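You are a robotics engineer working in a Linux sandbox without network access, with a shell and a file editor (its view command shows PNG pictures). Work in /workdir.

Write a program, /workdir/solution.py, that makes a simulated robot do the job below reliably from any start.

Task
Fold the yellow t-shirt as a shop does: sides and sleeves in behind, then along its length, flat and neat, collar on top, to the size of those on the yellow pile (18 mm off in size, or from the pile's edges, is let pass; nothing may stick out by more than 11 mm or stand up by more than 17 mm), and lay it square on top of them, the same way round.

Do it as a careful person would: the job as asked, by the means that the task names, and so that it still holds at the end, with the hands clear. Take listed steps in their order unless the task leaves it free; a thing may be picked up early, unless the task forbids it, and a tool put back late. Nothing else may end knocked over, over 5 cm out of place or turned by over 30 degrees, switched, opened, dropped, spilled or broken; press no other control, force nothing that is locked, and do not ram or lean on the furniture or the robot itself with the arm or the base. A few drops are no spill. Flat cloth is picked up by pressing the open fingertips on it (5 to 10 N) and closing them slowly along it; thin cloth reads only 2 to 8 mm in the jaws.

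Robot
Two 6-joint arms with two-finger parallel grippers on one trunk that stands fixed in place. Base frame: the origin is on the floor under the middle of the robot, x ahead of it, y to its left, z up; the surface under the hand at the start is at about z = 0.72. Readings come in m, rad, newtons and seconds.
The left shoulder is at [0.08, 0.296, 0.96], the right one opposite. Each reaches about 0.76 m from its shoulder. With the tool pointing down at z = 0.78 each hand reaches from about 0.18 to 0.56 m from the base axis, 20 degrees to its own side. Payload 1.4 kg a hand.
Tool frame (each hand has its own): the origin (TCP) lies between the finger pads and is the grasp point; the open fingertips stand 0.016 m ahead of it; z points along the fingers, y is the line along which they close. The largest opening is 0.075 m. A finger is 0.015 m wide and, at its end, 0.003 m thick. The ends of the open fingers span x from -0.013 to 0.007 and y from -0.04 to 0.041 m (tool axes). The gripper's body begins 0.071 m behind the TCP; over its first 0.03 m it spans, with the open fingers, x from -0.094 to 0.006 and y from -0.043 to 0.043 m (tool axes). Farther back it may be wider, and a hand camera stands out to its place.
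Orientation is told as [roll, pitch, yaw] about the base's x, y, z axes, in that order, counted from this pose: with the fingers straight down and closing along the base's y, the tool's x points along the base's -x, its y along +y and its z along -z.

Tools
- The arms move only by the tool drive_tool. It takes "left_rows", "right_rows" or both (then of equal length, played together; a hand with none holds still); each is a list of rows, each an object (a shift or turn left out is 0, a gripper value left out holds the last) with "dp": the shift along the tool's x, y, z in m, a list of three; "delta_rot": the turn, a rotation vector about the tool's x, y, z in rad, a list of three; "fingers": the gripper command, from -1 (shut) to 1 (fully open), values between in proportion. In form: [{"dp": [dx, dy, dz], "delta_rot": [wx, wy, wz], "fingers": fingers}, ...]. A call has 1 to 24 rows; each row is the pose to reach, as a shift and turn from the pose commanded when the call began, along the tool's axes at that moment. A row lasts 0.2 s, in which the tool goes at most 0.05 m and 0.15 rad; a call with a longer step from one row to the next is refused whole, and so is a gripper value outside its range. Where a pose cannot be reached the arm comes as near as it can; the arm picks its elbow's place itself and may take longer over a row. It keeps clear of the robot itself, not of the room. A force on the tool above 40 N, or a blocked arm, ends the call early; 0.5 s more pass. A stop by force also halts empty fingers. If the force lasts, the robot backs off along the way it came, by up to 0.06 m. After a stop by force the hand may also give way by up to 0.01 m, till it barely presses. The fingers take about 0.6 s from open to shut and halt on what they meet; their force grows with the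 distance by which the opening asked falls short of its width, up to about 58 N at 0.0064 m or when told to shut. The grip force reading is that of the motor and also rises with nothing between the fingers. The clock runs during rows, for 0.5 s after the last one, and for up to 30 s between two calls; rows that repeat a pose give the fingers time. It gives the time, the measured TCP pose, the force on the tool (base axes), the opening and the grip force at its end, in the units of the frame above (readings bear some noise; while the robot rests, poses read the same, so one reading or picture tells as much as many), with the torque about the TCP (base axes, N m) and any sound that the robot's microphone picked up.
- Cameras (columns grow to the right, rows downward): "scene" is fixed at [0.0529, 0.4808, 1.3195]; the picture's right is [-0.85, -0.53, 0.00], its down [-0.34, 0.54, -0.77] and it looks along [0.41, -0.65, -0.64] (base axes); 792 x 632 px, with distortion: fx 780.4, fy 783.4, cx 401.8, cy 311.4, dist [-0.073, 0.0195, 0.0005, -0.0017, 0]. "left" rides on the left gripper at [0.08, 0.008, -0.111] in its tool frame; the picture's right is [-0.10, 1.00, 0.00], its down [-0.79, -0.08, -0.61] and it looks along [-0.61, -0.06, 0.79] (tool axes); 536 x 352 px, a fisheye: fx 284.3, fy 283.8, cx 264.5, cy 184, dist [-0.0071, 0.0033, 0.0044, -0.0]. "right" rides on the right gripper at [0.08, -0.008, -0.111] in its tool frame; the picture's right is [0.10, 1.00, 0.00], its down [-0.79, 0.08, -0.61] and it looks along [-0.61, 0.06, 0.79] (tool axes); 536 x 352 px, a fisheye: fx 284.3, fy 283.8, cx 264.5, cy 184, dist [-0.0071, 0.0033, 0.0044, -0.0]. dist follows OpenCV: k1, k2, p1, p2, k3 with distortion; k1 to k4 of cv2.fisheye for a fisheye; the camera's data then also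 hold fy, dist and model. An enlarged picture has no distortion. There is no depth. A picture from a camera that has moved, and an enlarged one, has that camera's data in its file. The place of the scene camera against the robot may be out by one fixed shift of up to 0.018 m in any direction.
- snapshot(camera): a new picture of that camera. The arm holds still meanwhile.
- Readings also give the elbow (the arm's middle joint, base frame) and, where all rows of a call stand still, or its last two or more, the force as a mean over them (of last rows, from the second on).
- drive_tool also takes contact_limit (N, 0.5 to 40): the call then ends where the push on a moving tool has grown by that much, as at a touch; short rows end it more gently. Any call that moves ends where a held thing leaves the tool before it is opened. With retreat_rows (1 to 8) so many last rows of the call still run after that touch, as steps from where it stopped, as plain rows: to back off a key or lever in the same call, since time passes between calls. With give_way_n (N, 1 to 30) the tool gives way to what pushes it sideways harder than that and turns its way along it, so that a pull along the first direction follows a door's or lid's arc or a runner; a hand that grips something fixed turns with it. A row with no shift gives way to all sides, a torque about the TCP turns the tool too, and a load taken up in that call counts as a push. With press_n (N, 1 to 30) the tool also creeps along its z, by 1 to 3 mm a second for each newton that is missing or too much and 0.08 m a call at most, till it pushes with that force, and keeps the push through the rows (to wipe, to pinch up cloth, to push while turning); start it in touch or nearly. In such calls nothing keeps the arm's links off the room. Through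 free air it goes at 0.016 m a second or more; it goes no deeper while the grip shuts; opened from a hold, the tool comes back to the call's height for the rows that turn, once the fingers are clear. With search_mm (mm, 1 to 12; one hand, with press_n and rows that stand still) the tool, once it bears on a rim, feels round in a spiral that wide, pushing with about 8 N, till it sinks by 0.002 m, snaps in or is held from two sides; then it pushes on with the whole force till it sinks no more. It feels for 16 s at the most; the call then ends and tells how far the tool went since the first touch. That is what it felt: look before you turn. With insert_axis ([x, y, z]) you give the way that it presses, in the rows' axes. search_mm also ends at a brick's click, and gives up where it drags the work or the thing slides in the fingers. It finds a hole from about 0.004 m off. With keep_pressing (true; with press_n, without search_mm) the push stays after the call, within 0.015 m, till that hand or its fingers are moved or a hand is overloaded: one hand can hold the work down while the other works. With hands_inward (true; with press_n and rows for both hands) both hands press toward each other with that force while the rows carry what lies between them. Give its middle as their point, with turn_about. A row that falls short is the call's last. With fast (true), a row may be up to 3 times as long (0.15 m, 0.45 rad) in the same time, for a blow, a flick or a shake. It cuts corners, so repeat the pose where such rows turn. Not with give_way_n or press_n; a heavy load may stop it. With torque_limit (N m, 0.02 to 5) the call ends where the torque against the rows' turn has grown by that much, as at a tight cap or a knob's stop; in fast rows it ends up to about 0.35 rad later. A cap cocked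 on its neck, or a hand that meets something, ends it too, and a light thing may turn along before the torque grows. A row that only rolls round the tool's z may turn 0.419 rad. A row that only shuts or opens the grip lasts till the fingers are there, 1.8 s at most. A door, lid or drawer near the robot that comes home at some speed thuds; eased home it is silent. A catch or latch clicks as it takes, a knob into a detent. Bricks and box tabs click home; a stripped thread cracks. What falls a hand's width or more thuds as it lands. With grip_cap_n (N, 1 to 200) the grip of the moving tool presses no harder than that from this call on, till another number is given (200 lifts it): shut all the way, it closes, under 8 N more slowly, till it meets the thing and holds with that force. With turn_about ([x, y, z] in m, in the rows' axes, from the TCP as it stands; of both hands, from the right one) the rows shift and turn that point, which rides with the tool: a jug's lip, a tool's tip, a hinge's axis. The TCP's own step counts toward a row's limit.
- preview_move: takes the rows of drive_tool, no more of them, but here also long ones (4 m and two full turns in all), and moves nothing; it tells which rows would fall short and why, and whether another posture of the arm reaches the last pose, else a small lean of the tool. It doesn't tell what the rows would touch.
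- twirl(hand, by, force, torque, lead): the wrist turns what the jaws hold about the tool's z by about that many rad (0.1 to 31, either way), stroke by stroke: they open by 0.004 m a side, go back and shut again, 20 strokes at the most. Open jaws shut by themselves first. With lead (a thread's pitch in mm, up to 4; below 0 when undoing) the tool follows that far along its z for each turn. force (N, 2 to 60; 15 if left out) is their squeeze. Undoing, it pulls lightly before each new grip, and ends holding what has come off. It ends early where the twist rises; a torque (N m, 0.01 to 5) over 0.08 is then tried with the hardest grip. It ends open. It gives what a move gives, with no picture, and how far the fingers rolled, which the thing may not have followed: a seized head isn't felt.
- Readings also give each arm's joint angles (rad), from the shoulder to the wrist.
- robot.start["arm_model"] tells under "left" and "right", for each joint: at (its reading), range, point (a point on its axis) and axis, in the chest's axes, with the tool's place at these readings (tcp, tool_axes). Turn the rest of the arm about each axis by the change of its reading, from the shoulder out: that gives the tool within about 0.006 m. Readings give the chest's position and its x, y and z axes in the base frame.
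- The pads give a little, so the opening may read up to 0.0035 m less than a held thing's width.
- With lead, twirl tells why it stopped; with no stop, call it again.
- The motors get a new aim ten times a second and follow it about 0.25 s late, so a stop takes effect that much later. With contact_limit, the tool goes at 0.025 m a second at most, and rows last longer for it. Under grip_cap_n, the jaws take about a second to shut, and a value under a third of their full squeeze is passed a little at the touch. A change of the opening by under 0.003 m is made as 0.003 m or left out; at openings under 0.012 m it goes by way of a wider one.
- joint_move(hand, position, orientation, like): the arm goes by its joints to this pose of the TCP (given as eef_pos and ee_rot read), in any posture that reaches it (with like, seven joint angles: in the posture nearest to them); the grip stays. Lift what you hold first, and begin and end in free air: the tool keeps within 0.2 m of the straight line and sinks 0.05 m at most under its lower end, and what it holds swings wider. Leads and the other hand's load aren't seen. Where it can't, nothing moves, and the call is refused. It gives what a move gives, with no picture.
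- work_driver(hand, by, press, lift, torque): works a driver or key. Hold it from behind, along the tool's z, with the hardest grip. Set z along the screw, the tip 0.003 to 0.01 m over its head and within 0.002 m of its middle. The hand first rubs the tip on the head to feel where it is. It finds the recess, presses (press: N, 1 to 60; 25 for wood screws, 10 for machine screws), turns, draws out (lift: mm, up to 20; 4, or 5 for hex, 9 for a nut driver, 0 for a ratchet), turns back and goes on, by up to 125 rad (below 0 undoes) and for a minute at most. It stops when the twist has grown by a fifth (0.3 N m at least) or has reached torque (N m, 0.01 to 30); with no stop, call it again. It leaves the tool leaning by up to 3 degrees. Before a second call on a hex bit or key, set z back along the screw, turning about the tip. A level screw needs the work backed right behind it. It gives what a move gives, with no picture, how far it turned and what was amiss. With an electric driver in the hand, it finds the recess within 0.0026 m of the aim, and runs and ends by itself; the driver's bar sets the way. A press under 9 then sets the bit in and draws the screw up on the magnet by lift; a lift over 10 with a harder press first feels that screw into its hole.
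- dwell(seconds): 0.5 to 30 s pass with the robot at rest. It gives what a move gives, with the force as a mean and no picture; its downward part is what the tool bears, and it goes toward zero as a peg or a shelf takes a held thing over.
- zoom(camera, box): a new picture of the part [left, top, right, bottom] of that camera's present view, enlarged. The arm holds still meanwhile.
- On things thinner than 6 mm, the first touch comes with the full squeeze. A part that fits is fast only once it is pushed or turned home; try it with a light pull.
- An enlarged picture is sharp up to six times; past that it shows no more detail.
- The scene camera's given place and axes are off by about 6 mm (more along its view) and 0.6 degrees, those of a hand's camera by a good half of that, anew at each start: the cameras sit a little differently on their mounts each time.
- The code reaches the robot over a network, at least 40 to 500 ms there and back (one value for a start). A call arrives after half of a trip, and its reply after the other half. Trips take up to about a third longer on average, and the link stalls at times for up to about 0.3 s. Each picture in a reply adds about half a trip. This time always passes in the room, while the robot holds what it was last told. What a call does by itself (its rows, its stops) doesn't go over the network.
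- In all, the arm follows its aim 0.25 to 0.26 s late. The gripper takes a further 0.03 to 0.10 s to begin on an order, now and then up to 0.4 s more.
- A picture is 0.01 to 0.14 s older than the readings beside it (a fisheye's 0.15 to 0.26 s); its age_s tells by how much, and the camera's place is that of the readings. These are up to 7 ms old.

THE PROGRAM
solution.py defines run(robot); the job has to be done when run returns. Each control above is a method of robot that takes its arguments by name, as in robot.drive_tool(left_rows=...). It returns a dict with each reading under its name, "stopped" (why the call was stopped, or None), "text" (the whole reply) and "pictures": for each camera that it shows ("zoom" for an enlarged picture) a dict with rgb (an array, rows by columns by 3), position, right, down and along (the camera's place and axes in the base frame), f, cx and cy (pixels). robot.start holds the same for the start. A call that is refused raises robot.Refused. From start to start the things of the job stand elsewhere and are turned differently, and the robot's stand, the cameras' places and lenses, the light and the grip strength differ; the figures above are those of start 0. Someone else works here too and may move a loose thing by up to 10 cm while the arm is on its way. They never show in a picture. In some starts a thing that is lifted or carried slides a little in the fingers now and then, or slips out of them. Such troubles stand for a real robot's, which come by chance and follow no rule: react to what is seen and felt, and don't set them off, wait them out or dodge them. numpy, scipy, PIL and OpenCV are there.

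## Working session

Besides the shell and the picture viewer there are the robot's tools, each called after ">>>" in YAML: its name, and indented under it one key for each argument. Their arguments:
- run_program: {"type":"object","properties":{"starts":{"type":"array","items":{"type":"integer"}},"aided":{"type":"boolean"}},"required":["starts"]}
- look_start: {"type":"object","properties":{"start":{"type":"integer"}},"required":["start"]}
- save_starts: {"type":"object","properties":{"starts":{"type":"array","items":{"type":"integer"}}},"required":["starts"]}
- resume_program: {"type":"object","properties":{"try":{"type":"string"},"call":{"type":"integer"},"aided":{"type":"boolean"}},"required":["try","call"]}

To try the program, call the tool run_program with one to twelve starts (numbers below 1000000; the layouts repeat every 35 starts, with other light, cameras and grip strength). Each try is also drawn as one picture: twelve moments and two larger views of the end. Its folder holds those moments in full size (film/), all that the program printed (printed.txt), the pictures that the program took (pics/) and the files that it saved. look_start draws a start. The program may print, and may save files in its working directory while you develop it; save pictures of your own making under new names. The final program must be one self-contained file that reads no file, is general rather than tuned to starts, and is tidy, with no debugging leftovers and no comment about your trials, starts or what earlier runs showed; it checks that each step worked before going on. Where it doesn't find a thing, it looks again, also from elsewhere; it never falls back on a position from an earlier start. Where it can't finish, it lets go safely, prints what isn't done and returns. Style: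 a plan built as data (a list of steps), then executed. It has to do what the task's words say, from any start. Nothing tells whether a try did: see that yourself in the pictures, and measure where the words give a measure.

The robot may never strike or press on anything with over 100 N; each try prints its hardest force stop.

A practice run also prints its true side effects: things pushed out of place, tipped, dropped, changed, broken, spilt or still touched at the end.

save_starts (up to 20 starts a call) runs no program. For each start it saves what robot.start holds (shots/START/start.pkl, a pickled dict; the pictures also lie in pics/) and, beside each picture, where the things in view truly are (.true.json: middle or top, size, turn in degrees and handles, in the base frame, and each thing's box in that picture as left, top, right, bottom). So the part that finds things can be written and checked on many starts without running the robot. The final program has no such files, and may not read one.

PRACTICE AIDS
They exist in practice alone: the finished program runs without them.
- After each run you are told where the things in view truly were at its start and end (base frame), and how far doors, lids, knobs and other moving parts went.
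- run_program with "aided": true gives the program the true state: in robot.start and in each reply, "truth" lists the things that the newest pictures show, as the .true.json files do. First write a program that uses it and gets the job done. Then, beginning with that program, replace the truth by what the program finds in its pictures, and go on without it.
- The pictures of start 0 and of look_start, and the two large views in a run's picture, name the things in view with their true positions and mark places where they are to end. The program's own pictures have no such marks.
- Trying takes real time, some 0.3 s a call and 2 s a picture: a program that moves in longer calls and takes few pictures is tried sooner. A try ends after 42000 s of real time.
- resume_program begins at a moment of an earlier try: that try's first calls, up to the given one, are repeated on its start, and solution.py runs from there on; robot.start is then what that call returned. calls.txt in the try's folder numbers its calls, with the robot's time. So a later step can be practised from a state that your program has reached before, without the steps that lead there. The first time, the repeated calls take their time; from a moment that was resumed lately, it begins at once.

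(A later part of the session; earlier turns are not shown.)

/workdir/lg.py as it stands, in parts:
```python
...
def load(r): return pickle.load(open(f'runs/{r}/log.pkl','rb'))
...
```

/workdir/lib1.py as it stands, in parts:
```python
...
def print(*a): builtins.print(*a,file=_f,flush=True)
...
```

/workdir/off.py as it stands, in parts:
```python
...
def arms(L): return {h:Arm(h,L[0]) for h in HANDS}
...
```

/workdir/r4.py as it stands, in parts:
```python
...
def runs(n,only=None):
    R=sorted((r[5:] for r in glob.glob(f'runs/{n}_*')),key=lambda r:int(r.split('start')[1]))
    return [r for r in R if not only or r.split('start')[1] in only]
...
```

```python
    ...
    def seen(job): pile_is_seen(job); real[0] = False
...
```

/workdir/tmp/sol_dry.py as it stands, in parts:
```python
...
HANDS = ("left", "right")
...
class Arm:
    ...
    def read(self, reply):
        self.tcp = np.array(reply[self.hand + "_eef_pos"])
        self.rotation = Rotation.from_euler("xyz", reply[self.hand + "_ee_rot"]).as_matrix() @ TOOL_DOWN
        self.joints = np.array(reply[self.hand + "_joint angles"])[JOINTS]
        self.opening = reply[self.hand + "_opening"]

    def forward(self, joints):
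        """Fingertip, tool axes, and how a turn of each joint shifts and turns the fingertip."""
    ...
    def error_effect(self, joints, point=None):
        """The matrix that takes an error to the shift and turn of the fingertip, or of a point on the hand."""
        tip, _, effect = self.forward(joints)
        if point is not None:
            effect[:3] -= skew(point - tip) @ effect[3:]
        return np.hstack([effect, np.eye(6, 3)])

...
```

```bash
cd /workdir; cat src/e_job.py
```

```text
# ---------------------------------------------------------------- the job

TRIES = 3
TOLERANCE = 0.018                     # how far the folded shirt's edges may lie from the pile's
AGREEMENT = 0.6                       # the share of an outline that has to match the pictures
SURVEY = [{"left": [0.28, 0.20, 0.975, -10, 0, 0], "right": [0.28, -0.30, 0.975, -10, 0, 0]},
          {"left": [0.28, 0.20, 0.975, -35, 0, 0], "right": [0.28, -0.15, 0.975, 25, 0, 0]}]
ELSEWHERE = np.array([[0, 0, 0, 0, 0, 0], [0.03, 0.04, 0.05, 15, 0, 0], [-0.02, -0.04, 0.07, -15, -8, 0]])
PARKED = [0.32, 0.30, 0.96, -20, 0, 0]

SLANT = 53                            # the heading at which both hands reach the shirt's left side
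SIDE_PINCHES = [(0.208, 0.100), (HEM + 0.025, 0.108)]     # on the left fold, at the shoulder and at the hem
SIDE_SPAN = 0.428
SIDE_FOLD_X, SIDE_END = 0.405, -0.018  # where the shirt is hung up, and how far beyond that the hands let go
STRIP_PLACE = np.array([0.44, 0.125])

NEAR_PILE_Y = -0.21
FOLD_AT = -0.01                       # where the strip is pinched, along its length
FOLD_SPAN, FOLD_OPENING = 0.135, 0.05
FOLD_TILT, HANG_TILT = 24, 24         # the hands tilt further while the strip hangs, which keeps its sides shut
FOLD_VIEW = dict(height=0.13, span=0.17, tilt=22)
LAY = [(0.127, 0.29, 45), (0.122, 0.235, 42), (-0.008, 0.125, 33),     # along the pile, height above it, swing
       (-0.078, 0.055, 26), (-0.106, 0.024, 24), (-0.118, 0.016, 24)]

PUSH_ANGLE = -85.5                    # from the pile's heading to a push square on its left side
FRICTION_RADIUS = 0.094               # how far from its middle the pile's weight bears, on average
PUSHES = np.array([(length, length * rate) for length in np.r_[0, np.arange(0.03, 0.19, 0.015)] for rate in range(-450, 451, 50)])


class Job:
    """The hands, and the shirt and the pile as last seen."""

    def __init__(self, robot):
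        self.hands = Hands(robot)
        self.shirt = self.pile = None
        self.home = None              # the pile where it stood before it was touched
        self.bare_pile = None         # the pile where it stood to take the shirt
        self.attempt = 0

    def sight(self, pictures, guess, doubt, least_edges):
        """The thing as the pictures show it, or None. The hands are then steered by what they saw."""
        thing = fit(pictures, guess, doubt, 2.5 * PLAY)
        if thing.edge_count < least_edges or thing.agreement < AGREEMENT:
            return None
        for picture in pictures:
            picture.arm.error = picture.error
        return thing

    def find(self, expected, view):
        """Look for a thing round the place where it is expected, from elsewhere if need be."""
        x, y = expected.place
        for shift in ELSEWHERE:
            for hand in view:
                self.hands.arms[hand].error = self.hands.arms[hand].usual_error
            self.hands.move({hand: view[hand] + shift for hand in view}, WIDE)
            pictures = self.hands.look(view)
            guess = search(pictures, expected.shape, (x - 0.13, x + 0.13, y - 0.13, y + 0.13), expected.heading + np.arange(-42, 43, 6))
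            thing = self.sight(pictures, guess, 0.05, 35)
            if thing:
                return thing
        raise Trouble(f"the {expected.shape.name} is not to be seen")

    def find_shirt(self):
        y = self.shirt.place[1]
        self.shirt = self.find(self.shirt, {"left": [0.30, y + 0.17, 0.965, -15, 0, 0], "right": [0.28, min(y - 0.17, -0.1), 0.965, 22, 0, 0]})

    def find_pile(self):
        self.pile = self.find(self.pile, {"right": [*self.pile.at(-0.05, 0), self.pile.shape.top + 0.19, self.pile.heading, 0, 0]})

    def look_again(self, thing, hands=HANDS):
        """A thing as the hands see it from where they are, just before they touch it."""
        seen = self.sight(self.hands.look(hands), thing, 0.03, 20)
        if not seen:
            raise Trouble(f"the {thing.shape.name} no longer lies where it was seen")
        return seen

    def pinch(self, poses, opening, force, plumb=False):
        """Pinch the shirt; wider and more slowly if that has failed before."""
        self.hands.pinch(poses, opening + 0.01 * self.attempt, force, 3 if self.attempt else 2, plumb)

    def turn(self, place, heading, points, yaw, opening, delay):
        """Slide the shirt to a new place and heading, a hand on each of two points; a delay over 1 holds the shift back."""
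        shirt, count = self.shirt, int(np.clip(abs(heading - self.shirt.heading) / 4.4, 10, 22))
        paths = {hand: [] for hand in HANDS}
        for k in np.r_[0, eased(count)]:
            stage = Thing(shirt.shape, shirt.place + (place - shirt.place) * k ** delay, shirt.heading + (heading - shirt.heading) * k, shirt.warp)
            for hand, point in zip(HANDS, np.array(points) * (1 + 0.01 * k)):
                tilt = self.hands.arms[hand].tilt_needed(stage.at(*point), stage.heading + yaw) if shirt.shape is STRIP else 0
                paths[hand].append([*stage.at(*point), shirt.shape.top, stage.heading + yaw, tilt, 0])
        self.hands.slide({hand: np.array(path) for hand, path in paths.items()}, 5, opening)
        self.shirt = Thing(shirt.shape, place, heading)

    def strip_axis(self):
        """A point on the middle line of the strip, abreast of the badge, and that line's heading."""
        shirt = self.shirt
        near, far = ((shirt.at(u, v) + shirt.at(u, -v)) / 2 for u, v in (STRIP_SIDE[0], STRIP_SIDE[-1]))
        heading = bearing(far - near)
        return near + unit(heading) * ((shirt.at(*STRIP.badge) - near) @ unit(heading)), heading

    def pile_left(self):
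        return max(self.pile.at(u, WIDTH / 2 + 0.008)[1] for u in (-LENGTH / 2, LENGTH / 2))

    def let_go(self):
        """Lay down what the hands hold, open them and raise them."""
        hands = self.hands
        if any(HOLDING < arm.opening < 0.022 for arm in hands.arms.values()):
            tips = [arm.tip() for arm in hands.arms.values()]
            floor = PILE_TOP if any(np.linalg.norm(tip[:2] - self.pile.place) < 0.16 for tip in tips) else TABLE
            goals = hands.shifted(HANDS, [0, 0, min(floor + 0.03 - min(tip[2] for tip in tips), 0)])
            with suppress(Trouble):
                hands.move({hand: goal * [1, 1, 1, 1, 0.6, 0.4] for hand, goal in goals.items()})
        with suppress(Trouble):
            hands.release([0, 0], 0.04)


# ---------------------------------------------------------------- the steps

def survey(job):
    """Find the shirt and the pile, and learn the arms' errors from the shirt's known outline."""
    pictures = []
    for view in SURVEY:
        job.hands.move({hand: view[hand] + ELSEWHERE[job.attempt] for hand in HANDS}, WIDE)
        pictures += job.hands.look()
    guess = search(pictures, FLAT, (0.28, 0.64, -0.2, 0.28), np.arange(-40, 41, 5))
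    shirt = fit(pictures, guess, 0.05, ERROR_SPREAD, (0.06, 0.045, 0.03, 0.018, 0.01, 0.008))
    if shirt.edge_count < 120 or shirt.agreement < 0.85:
        raise Trouble("no yellow t-shirt is seen lying flat")
    for arm in job.hands.arms.values():
        arm.usual_error = arm.error = np.mean([picture.error for picture in pictures if picture.arm is arm], 0)
    job.shirt = Thing(SHIRT, shirt.place, shirt.heading)
    area = (0.22, 0.58, -0.64, min(shirt.place[1] - 0.27, -0.18))
    job.pile = search([picture for picture in pictures if picture.arm.hand == "right"], PILE, area, np.arange(-40, 41, 5))


def pile_is_seen(job):
    job.find_pile()


def turn_shirt(job):
    job.find_shirt()
    shirt = job.shirt
    room = 0 if job.attempt else np.clip(job.pile_left() + 0.315 - shirt.place[1], 0, 0.03)
    sleeve = np.clip(0.61 - shirt.at(0, 0.17)[0], 0.07, 0.1)
    job.turn(np.array([0.495, shirt.place[1] + room]), SLANT, [(sleeve, 0.17), (-0.14, -0.115)], -40, 0.05, 0.8)


def side_is_in_reach(job):
    job.find_shirt()
    far, near = (job.shirt.at(*pinch)[0] for pinch in SIDE_PINCHES)
    if abs(job.shirt.heading - SLANT) > 12 or near < 0.245 or far > 0.58:
        raise Trouble("the shirt's left side is out of reach")


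def fold_sides(job):
    """Hang the shirt from its left fold, lay its right side down, and lay the body back over it."""
    if job.attempt:
        job.find_shirt()
    hands = job.hands
    tilt = hands.arms["left"].tilt_needed(job.shirt.at(*SIDE_PINCHES[0]), job.shirt.heading)

    def over(height):
        return np.r_[between(*(job.shirt.at(*pinch) for pinch in SIDE_PINCHES), SHIRT.top + height), 0, tilt, 0]

    def at(out, height, swing, rise):
        """A row for abreast, and the direction in which a hand gives out more cloth there."""
        return [*(origin + out * unit(-3)), TABLE + height, -3, SIDE_SPAN, swing, 8, 0, *unit(180 - rise)]

    for height in 0.08, 0.03:
        hands.move(abreast(over(height), facing=False))
        job.shirt = job.look_again(job.shirt)
    job.pinch(abreast(over(0), facing=False), 0.035, 7)
    begin = np.r_[over(0), 0, 0]
    origin = np.array([SIDE_FOLD_X, max(job.pile_left() + 0.275, min(0.03, job.shirt.place[1] + 0.04))])
    lifted = [*(begin[:2] + [0.012, -0.008]), TABLE + 0.08, begin[3] + 2, SIDE_SPAN, 7, tilt, 0, 0, 0]
    swung = [*((begin[:2] + origin) / 2 + [0.02, 0]), TABLE + 0.27, (begin[3] - 3) / 2, SIDE_SPAN, 26, tilt / 2 + 8, 4, 0, 0]
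    hanging, spread = at(0, 0.41, 46, 90), at(0.19, 0.2, 36, 90)
    for waypoints, count in [
            ([begin, lifted], 4),
            ([lifted, swung, hanging], 13),
            ([hanging, at(0.02, 0.37, 44, 90), spread], 10),
            ([spread, at(SIDE_END + 0.118, 0.118, 27, 45), at(SIDE_END + 0.022, 0.035, 25, 10), at(SIDE_END, 0.014, 25, 0)], 12)]:
        rows = curve(waypoints, count)
        paths = abreast(rows[:, :8], facing=False)
        for hand, (_, v) in zip(HANDS, SIDE_PINCHES):
            paths[hand][:, [0, 2]] += 2 * (v - 0.095) * rows[:, 8:]
        hands.carry(paths)
    hands.release([-0.02, 0])
    job.shirt = Thing(STRIP, origin + (SIDE_END + 0.093) * unit(-3), 88)


def sides_are_in(job):
    job.find_shirt()


def turn_strip(job):
    if job.attempt:
        job.find_shirt()
    job.turn(STRIP_PLACE, -3, [(0.115, 0.06), (-0.105, -0.06)], -45, WIDE, 2)


def strip_is_ahead(job):
    job.find_shirt()
    if abs(job.shirt.heading) > 16 or np.linalg.norm(job.shirt.place - STRIP_PLACE) > 0.04:
        raise Trouble("the strip does not lie straight ahead")


def way_home(pile, home):
    """The two side pushes, each a length and a turn, that take the pile home best, and how poor that way is."""
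    length, turn = PUSHES.T
    effort = 0.7 * (length > 0) + turn ** 2 / np.maximum(length, 0.01) / 4000
    first = length * unit(pile.heading + turn / 2 + PUSH_ANGLE)
    second = length * unit(pile.heading + turn[:, None] + turn / 2 + PUSH_ANGLE)
    miss = (pile.place - home.place)[:, None, None] + first[:, :, None] + second
    askew = pile.heading - home.heading + turn[:, None] + turn
    costs = (miss ** 2).sum(0) / 0.013 ** 2 + (askew / 7) ** 2 + effort[:, None] + effort
    pushes = PUSHES[list(np.unravel_index(costs.argmin(), costs.shape))]
    return [push for push in pushes if push[0]], costs.min()


def near_pile(home):
    """The pile where both hands reach it, set so that it is easy to push home."""
    choices = [Thing(PILE, [x, NEAR_PILE_Y], heading) for x in np.arange(0.375, 0.44, 0.015) for heading in range(-15, 7, 3)]
    return min(choices, key=lambda pile: way_home(pile, home)[1] + (pile.heading / 12) ** 2 + ((pile.place[0] - 0.39) / 0.03) ** 2)


def fetch_pile(job):
    """Press on the middle of the pile and draw it."""
    job.find_pile()
    pile = job.pile
    job.hands.move({"right": [*pile.at(-0.02, 0), PILE_TOP + 0.09, pile.heading, 0, 0]})
    if np.linalg.norm(job.look_again(pile, ["right"]).place - pile.place) > 0.025:
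        raise Trouble("the pile has been moved")
    job.home = job.home or pile
    goal = near_pile(job.home)
    begin, way = np.r_[pile.place, PILE_TOP, pile.heading, 0, 0], np.r_[goal.place - pile.place, 0, goal.heading - pile.heading, 0, 0]
    way[:2] += 0.01 * unit(bearing(way))
    steps = np.r_[0, eased(int(np.clip(np.linalg.norm(way[:2]) / 0.015, 8, 24)))]
    job.hands.slide({"right": begin + steps[:, None] * way}, 10, WIDE)
    job.pile = goal


def pile_is_near(job):
    job.find_pile()
    job.bare_pile = job.pile
    if np.linalg.norm(job.pile.place - near_pile(job.home).place) > 0.025:
        raise Trouble("the pile is not within reach of both hands")


def fold_onto_pile(job):
    """Hang the strip from its middle, and lay both halves on the pile, the hem's half below.

    Both are looked at from the same pose of the hands, so that the cameras' errors cancel."""
    if job.attempt:
        job.find_shirt()
        pile_is_near(job)
    hands = job.hands

    def on_strip(height, swing=0, span=FOLD_SPAN, tilt=FOLD_TILT):
        point, heading = job.strip_axis()
        return [*(point + (FOLD_AT - BADGE) * unit(heading)), STRIP.top + height, heading, span, swing, tilt, tilt]

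    def on_pile(along, height, swing=0, span=FOLD_SPAN, tilt=FOLD_TILT):
        return [*job.pile.at(along + PILE_MIDDLE[0], PILE_MIDDLE[1]), PILE_TOP + height, job.pile.heading, span, swing, tilt, tilt]

    def carry(waypoints, count):
        hands.carry(abreast(curve(waypoints, count), facing=True))

    hands.move(abreast(on_pile(-0.03, **FOLD_VIEW), facing=True), FOLD_OPENING)
    job.pile = job.look_again(job.pile)
    errors_at_pile = [arm.error for arm in hands.arms.values()]
    hands.move(abreast(on_strip(**FOLD_VIEW), facing=True))
    job.shirt = job.look_again(job.shirt)
    hands.move(abreast(on_strip(0.04), facing=True))
    job.pinch(abreast(on_strip(0), facing=True), FOLD_OPENING, 12, plumb=True)
    tilt = FOLD_TILT + HANG_TILT
    lifted = on_strip(0.07, 4, tilt=FOLD_TILT + HANG_TILT / 4)
    hanging = np.add(on_strip(0.32, 32, tilt=tilt), [0.03, -0.06, 0, (job.pile.heading - job.shirt.heading) / 2, 0, 0, 0, 0])
    lay = [on_pile(along, height, swing, tilt=FOLD_TILT + HANG_TILT * min(height / 0.125, 1)) for along, height, swing in LAY]
    carry([on_strip(0), lifted], 4)
    for arm, error in zip(hands.arms.values(), errors_at_pile):
        arm.error = error
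    carry([lifted, on_strip(0.16, 12, tilt=tilt), hanging, lay[0]], 17)
    carry(lay[:3], 10)
    carry(lay[2:], 10)
    hands.release(-0.012 * unit(job.pile.heading), 0.04)
    job.pile = Thing(ON_PILE, job.bare_pile.at(*PILE_MIDDLE), job.bare_pile.heading)
    hands.move({"left": PARKED, "right": [*job.pile.at(-0.05, -0.06), 0.98, job.pile.heading + 20, 0, 0]}, WIDE)


def shirt_is_on_pile(job):
    """Each edge of the folded shirt lies on the pile's, as far as the camera can tell."""
    aim = job.pile
    job.find_pile()
    corners = both_sides(PACKET_SIDE)
    shifts = np.array([job.pile.at(*corner) - aim.at(*corner) for corner in corners])
    off = max(abs((shifts[i] + shifts[i - 1]) @ unit(aim.heading + 90 * i)) / 2 for i in range(4))
    if off > TOLERANCE + SLACK:
        raise Trouble(f"an edge of the folded shirt lies {off * 1000:.0f} mm from the pile's")


def push_pile(job, length, turn):
    """Push on the lowest shirt's left side with both fingertips, off its middle as far as the turn needs."""
    hands, pile = job.hands, job.pile
    offset = np.clip(-np.radians(turn) / length * FRICTION_RADIUS ** 2, -0.04, 0.04)

    def pushed(k):
        return Thing(pile.shape, pile.place + k * length * unit(pile.heading + k * turn / 2 + PUSH_ANGLE), pile.heading + k * turn)

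    def beside(stage, gap=0.0, height=0.013 + 0.002 * job.attempt):
        yaw = stage.heading + PUSH_ANGLE + 180
        return [*(stage.place + (WIDTH / 2 + gap) * unit(yaw) + offset * unit(yaw - 90)), TABLE + height, yaw, -15, 0]

    hands.move({"right": beside(pile, 0.04, 0.15)}, WIDE)
    hands.move({"right": beside(pile, 0.04)})
    job.pile = pushed(1)
    try:
        steps = eased(4 + int(max(length / 0.012, abs(turn) / 3)))
        hands.follow({"right": [beside(pile, gap) for gap in (0.034, 0.022, 0.01)] + [beside(pushed(k)) for k in steps]})
    finally:
        here = hands.now("right")
        hands.follow({"right": curve([here + np.r_[back * unit(here[3]), up, 0, 0, 0] for back, up in ((0, 0), (0.03, 0.01), (0.04, 0.14))], 7)})


def return_pile(job):
    """Push the pile home by stages, looking after each."""
    if not job.home:
        return
    job.hands.move({"left": PARKED})
    if job.attempt or job.pile.shape is PILE:
        job.find_pile()
    for _ in range(4):
        pushes, _ = way_home(job.pile, job.home)
        if not pushes:
            break
        push_pile(job, *pushes[0])
        job.find_pile()


def pile_is_home(job):
    if job.home and (np.linalg.norm(job.home.place - job.pile.place) > 0.04 or abs(job.home.heading - job.pile.heading) > 25):
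        raise Trouble("the pile is not back in its place")


# ---------------------------------------------------------------- the plan
# once: the step cannot be done over when its moves have run through. always: it is done even after a failure.

Step = namedtuple("Step", "name action check once always", defaults=(False, False))

PLAN = [
    Step("find the shirt and the pile", survey, pile_is_seen),
    Step("turn the shirt within reach of both hands", turn_shirt, side_is_in_reach),
    Step("fold the sides and sleeves in behind", fold_sides, sides_are_in, once=True),
    Step("turn the shirt back", turn_strip, strip_is_ahead),
    Step("draw the pile within reach", fetch_pile, pile_is_near),
    Step("fold the shirt along its length, square on the pile", fold_onto_pile, shirt_is_on_pile, once=True),
    Step("push the pile back to its place", return_pile, pile_is_home, always=True),
]


def carry_out(job, step):
    """Do a step till its check passes. Gives what is wrong in the end, or None."""
    for job.attempt in range(TRIES):
        ran_through = False
        try:
            step.action(job)
            ran_through = True
            step.check(job)
            return None
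        except Trouble as trouble:
            wrong = trouble
        if not ran_through:
            job.let_go()
        elif step.once:
            break
    return wrong


def run(robot):
    job, failed = Job(robot), False
    for step in PLAN:
        if failed and not step.always:
            print(f"Not done: {step.name}.")
        elif wrong := carry_out(job, step):
            print(f"Not done: {step.name} ({wrong}).")
            failed = True
```

```bash
cd /workdir; cat src/b_vision.py; cat src/c_shapes.py
```

```text
# ---------------------------------------------------------------- seeing

BADGE_RADIUS = 0.030
SLACK = 0.007                         # how far cloth usually lies from its ideal outline


class Picture:
    """A hand camera's picture with the table's colour as white, and the arm's posture at the time."""

    def __init__(self, data, arm):
        image = cv2.GaussianBlur(data["rgb"].astype(np.float32), (0, 0), 0.8) + 3
        few = image[::4, ::4].reshape(-1, 3)
        palest = few.min(1)
        self.image = image / np.median(few[palest >= np.percentile(palest, 90)], 0)
        self.focal, self.middle = np.array([data["f"], data["fy"]]), np.array([data["cx"], data["cy"]])
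        self.lens = np.r_[np.array(data["dist"])[3::-1], 1]
        self.axes, self.place = squared_up([data["right"], data["down"], data["along"]]), np.array(data["position"])
        self.arm, self.effect = arm, arm.error_effect(arm.joints, self.place)
        self.error = arm.usual_error

    def camera(self):
        slip = self.effect @ self.error
        return self.place + slip[:3], turned(slip[3:]) @ self.axes

    def pixels(self, points):
        place, axes = self.camera()
        seen = (points - place) @ axes
        aside = np.hypot(seen[..., 0], seen[..., 1]) + 1e-9
        angle = np.arctan2(aside, seen[..., 2])
        return self.middle + self.focal * seen[..., :2] * (angle * np.polyval(self.lens, angle ** 2) / aside)[..., None]

    def rays(self, pixels):
        """Directions in the camera's axes."""
        flat = (pixels - self.middle) / self.focal
        angle = radius = np.linalg.norm(flat, axis=1) + 1e-9
        for _ in range(3):
            angle = radius / np.polyval(self.lens, angle ** 2)
        return np.c_[flat * (np.sin(angle) / radius)[:, None], np.cos(angle)]

    def colours(self, pixels):
        """At a grid of pixels: yellowness, whether it is yellow cloth, whether it is white."""
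        colour = cv2.remap(self.image, pixels.astype(np.float32), None, cv2.INTER_LINEAR)
        red, green, blue = np.moveaxis(colour, -1, 0)
        tint = green - blue
        cloth = (tint > 0.42 * green) & (green > 0.2) & (red < 1.45 * green)
        return tint, cloth, (np.abs(tint) < 0.22 * green) & (green > 0.36)

    def edges(self, points, normals, reach):
        """Where cloth gives way to white along each normal: found or not, the pixel, and metres per pixel."""
        count, steps = 41, np.linspace(-reach, reach, 41)
        pixels = self.pixels(points[:, None] + normals[:, None] * steps[:, None])
        tint, cloth, white = self.colours(pixels)
        pitch = np.linalg.norm(pixels[:, -1] - pixels[:, 0], axis=1) / (count - 1) + 1e-3
        wide = np.clip(np.round(3 / pitch), 1, 9).astype(int)
        narrow, line = np.maximum(wide // 3, 1), np.arange(len(points))

        def at(values, offset):
            return values[line[:, None], np.clip(np.arange(count) + offset[:, None], 0, count - 1)]

        fall = (at(tint, -narrow) - at(tint, narrow)) * (1 - 0.3 * np.abs(steps) / reach)
        fall *= at(cloth, -wide) & (at(tint, wide) < 0.3 * at(tint, -wide)) & at(white, 2 * wide)
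        best = fall.argmax(1)
        found = (fall[line, best] > 0.02) & (best > 0) & (best < count - 1)
        return found, pixels[line, best], (steps[1] - steps[0]) / pitch


class Shape:
    """A thing's outline and its white badge, as edge points in its own axes.

    u runs toward the collar and v to the left of that. corners: rows of u, v, z, clockwise. top: the height
    of the upper face. rough: how far the edges' height may be out. Cloth warps as its anchors shift.
    """

    def __init__(self, name, corners, top, rough, badge, anchors=(), tall=False):
        self.name, self.top, self.rough, self.badge, self.tall = name, top, rough, badge, tall
        self.corners = np.array(corners, float)
        self.anchors = np.array(anchors, float).reshape(-1, 2)
        self.blend = RBFInterpolator(self.anchors, np.eye(len(anchors))) if anchors else lambda points: np.zeros((len(points), 0))
        edge = []
        for a, b in zip(self.corners, np.roll(self.corners, -1, 0)):
            length = np.linalg.norm(b[:2] - a[:2])
            if length > 0.015:
                normal = np.array([a[1] - b[1], b[0] - a[0], 0]) / length
                edge += [(a + (b - a) * k / length, normal, False) for k in np.linspace(0.006, length - 0.006, int(length / 0.012))]
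        edge += [(np.r_[badge + BADGE_RADIUS * unit(angle), top], np.r_[-unit(angle), 0], True) for angle in range(0, 360, 18)]
        self.points, self.normals, self.on_badge = (np.array(column) for column in zip(*edge))
        self.shares = self.blend(self.points[:, :2])
        self.give = (self.shares[:, :, None] * self.normals[:, None, :2]).reshape(len(edge), self.anchors.size)

    def stencil(self, heading, cell):
        """A top view for matching: positive on cloth, negative on the badge and just outside."""
        half = int((np.linalg.norm(self.corners[:, :2], axis=1).max() + 0.03) / cell)
        axes = np.array([unit(heading), unit(heading + 90)]) / cell
        inside = np.zeros((2 * half + 1, 2 * half + 1), np.float32)
        cv2.fillPoly(inside, [np.int32(np.round(self.corners[:, :2] @ axes + half))], 1)
        stencil = 2 * inside - cv2.dilate(inside, np.ones((9, 9)))
        cv2.circle(stencil, tuple(int(k) for k in np.round(self.badge @ axes + half)), int(BADGE_RADIUS / cell), -2, -1)
        return stencil


class Thing:
    """Where a shape lies: its origin, its heading in degrees, and the shifts of its anchors."""

    def __init__(self, shape, place, heading, warp=None):
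        self.shape, self.place, self.heading = shape, np.array(place, float), float(heading)
        self.warp = 0 * shape.anchors if warp is None else warp
        self.edge_count, self.agreement = 0, 0.0

    def at(self, u, v):
        u, v = (u, v) + self.shape.blend([[u, v]])[0] @ self.warp
        return self.place + u * unit(self.heading) + v * unit(self.heading + 90)

    def outline(self):
        axes = turned([0, 0, np.radians(self.heading)]).T
        points = self.shape.points + self.shape.shares @ self.warp @ np.eye(2, 3)
        return points @ axes + np.r_[self.place, 0], self.shape.normals @ axes


def search(pictures, shape, area, headings):
    """The best match of a shape, its origin within an area (x from, x to, y from, y to), in a top view."""
    cell = 0.006
    stencils = [shape.stencil(heading, cell) for heading in headings]
    margin = len(stencils[0]) // 2 * cell
    x, y = np.meshgrid(np.arange(area[0] - margin, area[1] + margin + cell, cell), np.arange(area[2] - margin, area[3] + margin + cell, cell))
    votes = np.zeros(x.shape, np.float32)
    for picture in pictures:
        _, cloth, white = picture.colours(picture.pixels(np.dstack([x, y, np.full(x.shape, shape.top)])))
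        votes += cloth.astype(np.float32) - white
    matches = [cv2.minMaxLoc(cv2.matchTemplate(np.clip(votes, -1, 1), stencil, cv2.TM_CCORR)) for stencil in stencils]
    best = int(np.argmax([match[1] for match in matches]))
    return Thing(shape, np.array([area[0], area[2]]) + cell * np.array(matches[best][3]), headings[best])


def fit(pictures, guess, doubt=0.05, arm_doubt=PLAY, reaches=(0.045, 0.03, 0.018, 0.01, 0.008)):
    """Move a thing's outline onto the edges in the pictures, and refine the arms' errors with it.

    The unknowns are the thing's place, heading and warp, an error for each arm and some play for each picture.
    """
    shape, size = guess.shape, 3 + guess.warp.size
    spread = np.r_[doubt, doubt, doubt * 4, np.full(guess.warp.size, SLACK), np.tile(arm_doubt, 2), np.tile(PLAY, len(pictures))]
    slots = [(size + 9 * HANDS.index(p.arm.hand) + np.arange(9), size + 18 + 9 * i + np.arange(9)) for i, p in enumerate(pictures)]
    unknown = np.zeros(len(spread))

    def apply():
        for picture, (shared, own) in zip(pictures, slots):
            picture.error = picture.arm.usual_error + unknown[shared] + unknown[own]
        return Thing(shape, guess.place + unknown[:2], guess.heading + np.degrees(unknown[2]), guess.warp + unknown[3:size].reshape(-1, 2))

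    def slant(picture, points, normals):
        """How far each edge seems to move inward when it rises by one unit."""
        back = picture.camera()[0] - points
        return (back * normals).sum(1) / back[:, 2]

    def in_sight(picture, points, normals):
        """Grazing views tell nothing, and a tall thing's near sides show its lower layers, not its outline."""
        slants = slant(picture, points, normals)
        steep = np.linalg.norm(picture.camera()[0] - points, axis=1) < 3 * (picture.camera()[0][2] - points[:, 2])
        return steep & (np.abs(slants) * shape.rough < 0.006) & (shape.on_badge | ~((slants > 0.02) & shape.tall))

    thing = apply()
    for reach in reaches:
        points, normals = thing.outline()
        marks = []
        for picture in pictures:
            found, pixels, grain = picture.edges(points, normals, reach)
            found &= in_sight(picture, points, normals)
            noise = np.sqrt(grain ** 2 + (shape.rough * slant(picture, points, normals)) ** 2 + 0.002 ** 2)
            marks.append((found, picture.rays(pixels[found]), noise[found]))
        for _ in range(2):
            normal_matrix, pull, thing_count = np.diag(spread ** -2.0), unknown * spread ** -2.0, 0
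            for picture, (shared, own), (found, rays, noise) in zip(pictures, slots, marks):
                place, axes = picture.camera()
                point, normal, way = points[found], normals[found], rays @ axes.T
                way *= ((point[:, 2] - place[2]) / way[:, 2])[:, None]
                miss = ((place + way - point) * normal).sum(1)
                slide = np.c_[normal[:, :2], -(normal * way).sum(1) / way[:, 2]]
                slope = np.zeros((len(miss), len(unknown)))
                slope[:, :2], slope[:, 3:size] = -normal[:, :2], -shape.give[found]
                slope[:, 2] = -np.cross(place + way - np.r_[thing.place, 0], normal)[:, 2]
                slope[:, shared] = slope[:, own] = np.c_[slide, np.cross(way, slide)] @ picture.effect
                weight = 1 / noise ** 2 / (1 + (miss / np.maximum(1.5 * noise, reach / 4)) ** 2)
                normal_matrix += (slope.T * weight) @ slope
                pull += (slope.T * weight) @ miss
                thing_count += int((np.abs(miss) < 2 * noise).sum())
            unknown -= np.linalg.solve(normal_matrix, pull)
            thing = apply()
            points, normals = thing.outline()
    wrong = 0
    for picture in pictures:
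        _, cloth, white = picture.colours(picture.pixels(points[:, None] + normals[:, None] * np.array([[-0.012], [0.012]])))
        wrong += int(((white[:, 0] | cloth[:, 1]) & in_sight(picture, points, normals) & ~shape.on_badge).sum())
    thing.edge_count, thing.agreement = thing_count, thing_count / max(thing_count + wrong, 1)
    return thing



# ---------------------------------------------------------------- the shirts

HEM, SHOULDER, NECK, BADGE = -0.2435, 0.231, 0.2435, 0.1165     # places along the flat shirt, from its middle
WIDTH, LENGTH, PILE_TOP = 0.215, 0.244, TABLE + 0.058            # of the folded shirts on the pile
PILE_MIDDLE = (0.005, -0.005)                                    # where the top shirt lies in the pile's outline
COLLAR = [(NECK, 0.071), (0.257, 0.059), (0.2465, 0.038), (0.242, 0.015)]
OPEN_SIDE = [(HEM, 0.184), (0.0515, 0.185), (0.0385, 0.222), (0.1395, 0.286), (0.2155, 0.150)]
STRIP_SIDE = [(HEM, 0.096), (0, 0.101), (SHOULDER, 0.106)]       # the strip is the shirt with its sides folded in
PACKET_SIDE = [(-0.122, 0.098), (0.105, 0.11)]                   # the packet is the strip folded along its length
PILE_OUTLINE = [(-0.106, 0.090), (-0.052, 0.098), (0.024, 0.103), (0.090, 0.103), (0.123, 0.072), (0.120, -0.050), (0.113, -0.090),
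                (0.090, -0.112), (0.0, -0.112), (-0.050, -0.108), (-0.110, -0.099), (-0.114, -0.040), (-0.110, 0.045)]


def both_sides(left, *height):
    return [(u, v, *height) for u, v in left] + [(u, -v, *height) for u, v in reversed(left)]


FLAT = Shape("flat shirt", both_sides(OPEN_SIDE + COLLAR, TABLE + 0.0035), TABLE + 0.006, 0.002, (BADGE, 0))
SHIRT = Shape("open shirt", FLAT.corners, FLAT.top, 0.002, FLAT.badge,
              both_sides([(HEM, 0.184), (0.05, 0.185), (0.14, 0.286)]) + [(NECK, 0)])
STRIP = Shape("shirt with its sides in", both_sides(STRIP_SIDE + COLLAR, TABLE + 0.010), TABLE + 0.013, 0.004, FLAT.badge,
              both_sides(STRIP_SIDE) + [FLAT.badge])
PILE = Shape("pile", [(u, v, TABLE + 0.048) for u, v in PILE_OUTLINE], TABLE + 0.053, 0.003, (-0.014, 0.003), tall=True)
ON_PILE = Shape("folded shirt on the pile", both_sides(PACKET_SIDE + [(0.122, 0.075)], PILE_TOP + 0.012), PILE_TOP + 0.025, 0.004, (-0.01, 0),
                both_sides(PACKET_SIDE) + [(-0.01, 0)], tall=True)
```

```bash
cd /workdir; cat src/z_dev.py; cat src/x_extra.py; cat build.py; cat mk16.py; cat mk14.py; cat r17.py; cat r20.py; cat r18.py
```

```text
# ================================================================ development only
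import builtins, inspect, pickle, time, traceback
_LOG, _TXT, _T0 = [], open('log.txt', 'w'), time.time()
def note(*a): builtins.print(*a, file=_TXT, flush=True)
def _where():
    f, names = inspect.currentframe(), []
    while f:
        if f.f_code.co_name in ('carry_out', 'run', '_run'): break
        names.append(f.f_code.co_name); f = f.f_back
    return '/'.join(n for n in reversed(names) if n not in ('_where', 'drive_tool', 'snapshot', 'drive', '<listcomp>', '<dictcomp>', '_rec', '_fit', 'dwell', 'check'))
_JOB = []
class Spy:
    def __init__(s, robot): s.r, s.start, s.Refused, s.last = robot, robot.start, robot.Refused, robot.start; _LOG.append({**robot.start, 'tag': 'start'})
    def _rec(s, r, kind, **k): _LOG.append({**s.last, **r, 'tag': kind + _where(), **k}); return r
    def drive_tool(s, **a):
        r = s.last = s._rec(s.r.drive_tool(**a), '', args=a); n = len(a.get('left_rows') or a.get('right_rows'))
        note(len(_LOG) - 1, _LOG[-1]['tag'], n, f"t={r['clock']:.1f} real={time.time()-_T0:.0f}", r['stopped'] or '')
        for h in HANDS:
            if h + '_rows' in a and _JOB:
                arm = _JOB[0].hands.arms[h]; arm.read(r); _LOG[-1][h + '_tip'] = arm.tip(); _LOG[-1][h + '_aim'] = arm.pose
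                note('     ', h[0], np.round(arm.tip(), 4), 'off', np.round((arm.tip() - arm.pose[:3]) * 1e3, 1), 'F', r[h + '_force'], r[h + '_opening'])
        for l in r['text'].split('\n'):
            if 'reach' in l or 'sound' in l or 'left the' in l or 'leant' in l: note('    >>', l)
        return r
    def dwell(s, **a): r = s.last = s._rec(s.r.dwell(**a), 'dwell '); return r
    def snapshot(s, camera): return s._rec(s.r.snapshot(camera=camera), 'snap ')
_fit0 = fit
def fit(pictures, guess, *a, **k):
    t0 = time.process_time(); t = _fit0(pictures, guess, *a, **k); name = next(n for n, v in globals().items() if v is t.shape)
    _LOG[-1].setdefault('fits', []).append(dict(shape=name, place=t.place, heading=t.heading, warp=t.warp, n=t.edge_count, agree=t.agreement, errors=[(p.arm.hand, p.error) for p in pictures]))
    note('  FIT', len(_LOG) - 1, name, np.round(t.place, 4), round(t.heading, 1), np.round(t.warp.ravel() * 1e3).astype(int), t.edge_count, round(t.agreement, 2), f'cpu {time.process_time()-t0:.2f}')
    return t
def mark(job, name, cams=('scene',)):
    T = []
    for c in cams: T += job.hands.robot.snapshot(camera=c).get('truth') or []; _LOG[-1]['mark'] = name
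    sh = next((t for t in T if 'neck' in t), None); pl = sorted({str(t): t for t in T if t['name'].startswith('folded')}.values(), key=lambda t: t['centre'][2])
    if T: note('TRUTH', name, repr((sh, [(t['centre'], t['yaw'] + 90) for t in pl])))
_A0 = Arm.aims
def _aims(s, poses):
    out = _A0(s, poses); e = [np.degrees(np.linalg.norm(rotvec(R @ tool_axes(*p[3:]).T))) for p, (_, R) in zip(poses, out)]
    if max(e) > 9: k = int(np.argmax(e)); note('  ORI', s.hand, _where(), round(e[k]), np.round(poses[k], 2))
    return out
Arm.aims = _aims
_J0 = Job.__init__
def _init(s, robot): _J0(s, robot); _JOB.append(s)
Job.__init__ = _init
_T1 = Trouble.__init__
def _ti(s, *a): _T1(s, *a); note('TROUBLE', *a)
Trouble.__init__ = _ti
def _marked(step):
    def check(job):
        try: step.check(job)
        finally: mark(job, step.action.__name__)
    return step._replace(check=check)
_run = run
def run(robot):
    global PLAN
    key = next((tuple(np.round(t['centre'][:2], 3)) for t in robot.start.get('truth') or [] if 'neck' in t), None)
    v = VAR.get(key, VAR.get(None, {})); note('VAR', v); globals().update(v)
    if 'EXTRA' in globals(): EXTRA()
    PLAN = [_marked(s) for s in PLAN]
    try: _run(Spy(robot))
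    except Exception: builtins.print(traceback.format_exc()[-600:]); note(traceback.format_exc())
    finally: pickle.dump(_LOG, open('log.pkl', 'wb'))
def EXTRA():
    d0 = Spy.drive_tool
    def drive_tool(s, **a):
        r = d0(s, **a); tag = _LOG[-1]['tag']
        if any(k in tag for k in SCENE_AFTER): s.snapshot('scene'); _LOG[-1]['after'] = tag
        if any(k in tag for k in HAND_AFTER):
            for h in HANDS: s.snapshot(h); _LOG[-1]['after'] = tag
        return r
    Spy.drive_tool = drive_tool
    i = next(i for i, s in enumerate(PLAN) if s.action is fold_onto_pile); c0 = PLAN[i].check
    def side_view(job):
        try: c0(job)
        finally:
            job.hands.robot.snapshot('right'); _LOG[-1]['after'] = 'top'
            job.hands.move({'left': [*job.pile.at(0, .215), .80, job.pile.heading - 90, 45, 0]}, WIDE)
            job.hands.robot.snapshot('left'); _LOG[-1]['after'] = 'side'
            job.hands.move({'left': PARKED})
    PLAN[i] = PLAN[i]._replace(check=side_view)
SCENE_AFTER = ('fold_onto_pile/carry', 'fold_onto_pile/pinch/pinch')
HAND_AFTER = ()
from cam import truth
PARTS=['a_geom','b_vision','c_shapes','d_move','e_job']
def source(): return ''.join(open(f'/workdir/src/{p}.py').read().rstrip('\n')+'\n' for p in PARTS)
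def build(V=None,extra='',out='solution.py'):
    s=source()
    if V is not None:
        K={}
        for k,v in V.items():
            if k is None: K[None]=v; continue
            c=[x for x in truth(k%35) if 'neck' in x][0]['centre']; K[round(c[0],3),round(c[1],3)]=v
        assert len(K)==len(V)
        s+=open('/workdir/src/z_dev.py').read()+'VAR='+repr(K)+'\n'+extra
    open('/workdir/'+out,'w').write(s)
if __name__=='__main__': build()
from build import *
build({None:{}},open('src/x_extra.py').read())
from build import *
import sys
S=[5,3,4,26,7,13,16,30,9,29,34,8]; V={}
N=[(.208,.100),(-.2185,.106)]; Z=[(.208,.104),(-.2185,.108)]
for i,s in enumerate(S):
    span,tilt=[(.11,31),(.125,27),(.14,23)][(i+i//3)%3]
    V[s]=dict(FOLD_SPAN=span,FOLD_TILT=tilt,HANG_TILT=[20,30][i//3%2],SIDE_PINCHES=[N,Z][i//6])
if sys.argv[1:]==['dry']:
    import d3; d3.check(V)
else: build(V,open('src/x_ghost.py' if sys.argv[1:] else 'src/x_extra.py').read()); print(list(V))
"""roll of the hanging strip against the hands' predicted height difference"""
from r4 import *
rows=[]
for n in sys.argv[1:]:
  for r in runs(n):
    L=load(r); A=arms(L); T=[x for x in truths(r) if x[0]=='fold_onto_pile']
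    if not T or 'TROUBLE the' in open(f'runs/{r}/log.txt').read().split('TRUTH fold_onto_pile')[0]: continue
    k,t,pl=T[0]; o,h=np.array(pl[-1][0][:2]),pl[-1][1]; C=order(loc(t['corners'],o,h))*1e3; own=loc(t['own_corners']+[t['neck']],o,h)*1e3
    I=fits(L,'fold_onto_pile'); Ep=dict(L[I[0]]['fits'][-1]['errors']); Es=dict(L[I[1]]['fits'][-1]['errors'])
    E0={hh:np.mean([e for g,e in L[fits(L,'survey')[0]]['fits'][-1]['errors'] if g==hh],0) for hh in HANDS}
    P=next(d for d in L if d['tag']=='fold_onto_pile/pinch/pinch'); car=[d for d in L if d['tag']=='fold_onto_pile/carry/carry/follow']
    def z(d,E):
        out=[]
        for hh in HANDS:
            a=A[hh]; a.read(d); out.append([a.tip()[2],(a.error_effect(a.joints)@E[hh])[2]])
        return (np.array(out[1])-np.array(out[0]))*1e3
    zp,zs=z(P,Es); zh,zv=z(car[1],Ep); _,z0=z(car[1],E0); _,zvs=z(car[1],Es)
    ph=L[I[0]]['fits'][-1]['heading']-h
    row=[(C[2,1]+C[1,1])/2,(C[3,1]+C[0,1])/2,(own[0,1]+own[1,1])/2,own[4,1],C[0,0]-C[3,0],C[1,0]-C[2,0],zp,zs,zh,zv,zvs,z0,ph]
    rows.append(row); print(r[:3],r[9:].rjust(4),' '.join('%6.1f'%x for x in row))
print('         should   fold    hem   neck  skewF  skewS touch  vis@p  read@h  vis@h  visS@h vis0@h pileh')
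R=np.array(rows); np.save('tmp/roll.npy',R); np.set_printoptions(precision=2); print(R.mean(0)); print(R.std(0)); print(np.corrcoef(R.T)[:6].round(2)); print('touch vs vis',np.corrcoef(R[:,6],R[:,7])[0,1],np.std(R[:,6]+R[:,7]))
"""the strip's widths against the hands' errors in the side fold"""
from r4 import *
rows=[]
for n in sys.argv[1:]:
  for r in runs(n):
    L=load(r); A=arms(L); v=eval(open(f'runs/{r}/log.txt').readline()[4:]); SP=v.get('SIDE_PINCHES',[(0,.100),(0,.108)])
    t=next(x[1] for x in truths(r) if x[0]=='fold_sides'); t0=next(x[1] for x in truths(r) if x[0]=='turn_shirt')
    if not t: continue
    F=L[fits(L,'sides_are_in')[0]]['fits'][-1]; S=Thing(STRIP,F['place'],F['heading'],F['warp']); W=STRIP.anchors+F['warp']
    nk=np.array(t['neck'][:2]); c=np.array(t['centre'][:2]); h=bearing(nk-c); o=nk-unit(h)*.2435; C=order(loc(t['corners'],o,h))*1e3; own=loc(t['own_corners'],o,h)*1e3
    E=dict(L[fits(L,'fold_sides')[-1]]['fits'][-1]['errors']); E0={hh:np.mean([e for g,e in L[fits(L,'survey')[0]]['fits'][-1]['errors'] if g==hh],0) for hh in HANDS}
    car=[d for d in L if d['tag']=='fold_sides/carry/follow']
    def dz(d,hh,E): a=A[hh]; a.read(d); return (a.error_effect(a.joints)@E[hh])[2]*1e3
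    P=next(d for d in L if d['tag']=='fold_sides/pinch/pinch')
    zz=[dz(car[k],hh,E)-dz(P,hh,E) for hh in HANDS for k in (1,2)]
    row=[SP[0][1]*1e3,SP[1][1]*1e3,C[2,1],-C[1,1],C[3,1],-C[0,1],(W[2,1]-W[3,1])*1e3,(W[1,1]-W[4,1])*1e3,(W[0,1]-W[5,1])*1e3,own[0,1],own[1,1],own[2,1],own[3,1],*zz]; rows.append(row)
    print(n,r[9:].rjust(4),' '.join('%5.0f'%x for x in row))
print('          pinS  pinH   shL   shR  hemL  hemR    Ws    Wm    Wh  ownL  ownR  tipR  tipL   zL1   zL2   zR1   zR2')
R=np.array(rows); np.save('tmp/side.npy',R); np.set_printoptions(precision=2); print(R.mean(0).round()); print(R.std(0).round(1))
for y,x in((3,(0,13,14)),(2,(0,13,14)),(11,(0,13,14)),(5,(1,15,16)),(4,(1,15,16)),(10,(1,15,16))):
    X=np.c_[R[:,x],np.ones(len(R))]; b=np.linalg.lstsq(X,R[:,y],rcond=None)[0]; print(y,b,R[:,y].std().round(1),(R[:,y]-X@b).std().round(1))
"""touch heights against the heights that vision predicts"""
from r4 import *
import collections
D=collections.defaultdict(list)
for n in sys.argv[1:]:
  for r in runs(n):
    L=load(r); A=arms(L); E={}; E0=None; seen=set()
    for i,d in enumerate(L):
        for F in d.get('fits',[]):
            if E0 is None: E0={hh:np.mean([e for g,e in F['errors'] if g==hh],0) for hh in HANDS}
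            E.update(dict(F['errors']))
        t=d['tag']
        if t.endswith('/press') and t not in seen and 'args' in d:
            seen.add(t)
            for hh in HANDS:
                if hh+'_rows' in d['args']:
                    a=A[hh]; a.read(d); M=a.error_effect(a.joints); z=a.tip()[2]
                    D[t.split('/')[0],hh].append(np.array([z-.72,(M@E[hh])[2],(M@E0[hh])[2]])*1e3)
for k,v in D.items():
    v=np.array(v); print(k,len(v),'read %.1f±%.1f'%(v[:,0].mean(),v[:,0].std()),'| +local %.1f±%.1f'%((v[:,0]+v[:,1]).mean(),(v[:,0]+v[:,1]).std()),'| +survey %.1f±%.1f'%((v[:,0]+v[:,2]).mean(),(v[:,0]+v[:,2]).std()),'slope %.2f'%np.polyfit(v[:,1],v[:,0],1)[0])
```

```bash
cd /workdir; cat r4.py; cat > r21.py <<'EOF'
"""touch heights against the lever model of the height error"""
from r4 import *
import collections
def lever(a,E,mode):
    tip,axes,eff=a.forward(a.joints); M=a.error_effect(a.joints)
    if mode=='wrist': return (M[2,3:6]@E[3:6])
    if mode=='full': return M[2]@E
    if isinstance(mode,float): return np.cross((M@E)[3:],axes[:,2]*mode)[2]
D=collections.defaultdict(list)
for n in sys.argv[1:]:
  for r in runs(n):
    L=load(r); A=arms(L); E={}; E0=None; seen=set()
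    for i,d in enumerate(L):
        for F in d.get('fits',[]):
            if E0 is None: E0={hh:np.mean([e for g,e in F['errors'] if g==hh],0) for hh in HANDS}
            E.update(dict(F['errors']))
        t=d['tag']
        if t.endswith('/press') and t not in seen and 'args' in d:
            seen.add(t)
            for hh in HANDS:
                if hh+'_rows' in d['args']:
                    a=A[hh]; a.read(d); z=a.tip()[2]
                    D[t.split('/')[0],hh].append(np.array([z-.72]+[lever(a,E[hh],m) for m in ('full','wrist',.15,.22)])*1e3)
for k,v in D.items():
    v=np.array(v); print(k,len(v),'read %.1f±%.1f'%(v[:,0].mean(),v[:,0].std()),*['| %s %.1f±%.1f'%(m,(v[:,0]+v[:,j+1]).mean(),(v[:,0]+v[:,j+1]).std()) for j,m in enumerate(('full','wrist',.15,.22))])
a=A['left']; print(a.points-a.zero_tip, a.axes, a.zero_axes)
EOF
python r21.py 026 028 030; ls runs | cut -c1-3 | uniq | tail -8
```

```text
"""python r4.py RUN tag,tag,... [starts] : merged top views at the first fit with that tag"""
from r2 import *
def merged(P,place,hd,z,ur,vr,res):
    V=[topview(p,place,hd,z,ur,vr,res) for p in P]; M=[(v.min(2)>.08)*(v.max(2)>.3)*1.+1e-3 for v in V]
    return u8(sum(v*m[...,None] for v,m in zip(V,M))/sum(M)[...,None])
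def runs(n,only=None):
    R=sorted((r[5:] for r in glob.glob(f'runs/{n}_*')),key=lambda r:int(r.split('start')[1]))
    return [r for r in R if not only or r.split('start')[1] in only]
if __name__=='__main__':
  ims=[]; tags=sys.argv[2].split(',')
  for tag in tags:
   for r in runs(sys.argv[1],sys.argv[3:]):
    L=load(r); I=fits(L,tag); im=np.zeros((280,270,3),np.uint8)
    if I:
        P,F=fitpics(L,I[0]); im=merged(P,F['place'],F['heading'],.727,.28,.27,.002)[:280,:270]; lab(im,f"{r[9:]} {F['agree']:.2f}")
    ims.append(im)
  grid(ims,6)
('turn_shirt', 'left') 24 read 3.1±2.1 | full 10.4±3.8 | wrist 3.1±2.4 | 0.15 3.0±2.3 | 0.22 2.9±2.5
('turn_shirt', 'right') 24 read 2.9±1.7 | full 6.5±3.4 | wrist 2.2±1.8 | 0.15 2.6±1.6 | 0.22 2.5±1.5
('fold_sides', 'left') 24 read 1.9±1.4 | full 3.4±2.2 | wrist 0.7±1.4 | 0.15 1.6±1.3 | 0.22 1.4±1.3
('fold_sides', 'right') 24 read 3.2±1.4 | full 8.2±3.7 | wrist 3.0±1.6 | 0.15 2.9±1.4 | 0.22 2.8±1.4
('turn_strip', 'left') 24 read 6.1±1.1 | full 10.8±2.8 | wrist 5.5±1.3 | 0.15 5.7±0.9 | 0.22 5.6±0.9
('turn_strip', 'right') 24 read 5.8±1.3 | full 9.4±4.5 | wrist 5.8±1.3 | 0.15 5.4±0.9 | 0.22 5.2±0.9
('fetch_pile', 'right') 24 read 56.1±0.4 | full 62.2±3.8 | wrist 55.9±1.4 | 0.15 55.8±0.3 | 0.22 55.7±0.4
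('fold_onto_pile', 'left') 24 read 5.0±2.7 | full 9.6±1.9 | wrist 3.7±1.9 | 0.15 3.7±2.0 | 0.22 3.1±2.3
('fold_onto_pile', 'right') 24 read 6.9±3.7 | full 8.8±3.0 | wrist 5.9±2.1 | 0.15 6.2±2.2 | 0.22 5.8±2.0
[[-0.3  0.1  0. ]
 [-0.3  0.1  0. ]
 [-0.2  0.1  0.3]
 [ 0.   0.   0.3]
 [ 0.1 -0.   0.2]
 [ 0.   0.   0.1]] [[ 0.   0.  -1. ]
 [ 0.4  0.9  0. ]
 [ 0.4  0.9  0. ]
 [ 0.4  0.9  0. ]
 [ 0.9 -0.4  0. ]
 [-0.   0.   1. ]] [[-1.  0.  0.]
 [ 0.  1. -0.]
 [-0. -0. -1.]]
023
024
025
026
027
028
029
030
```

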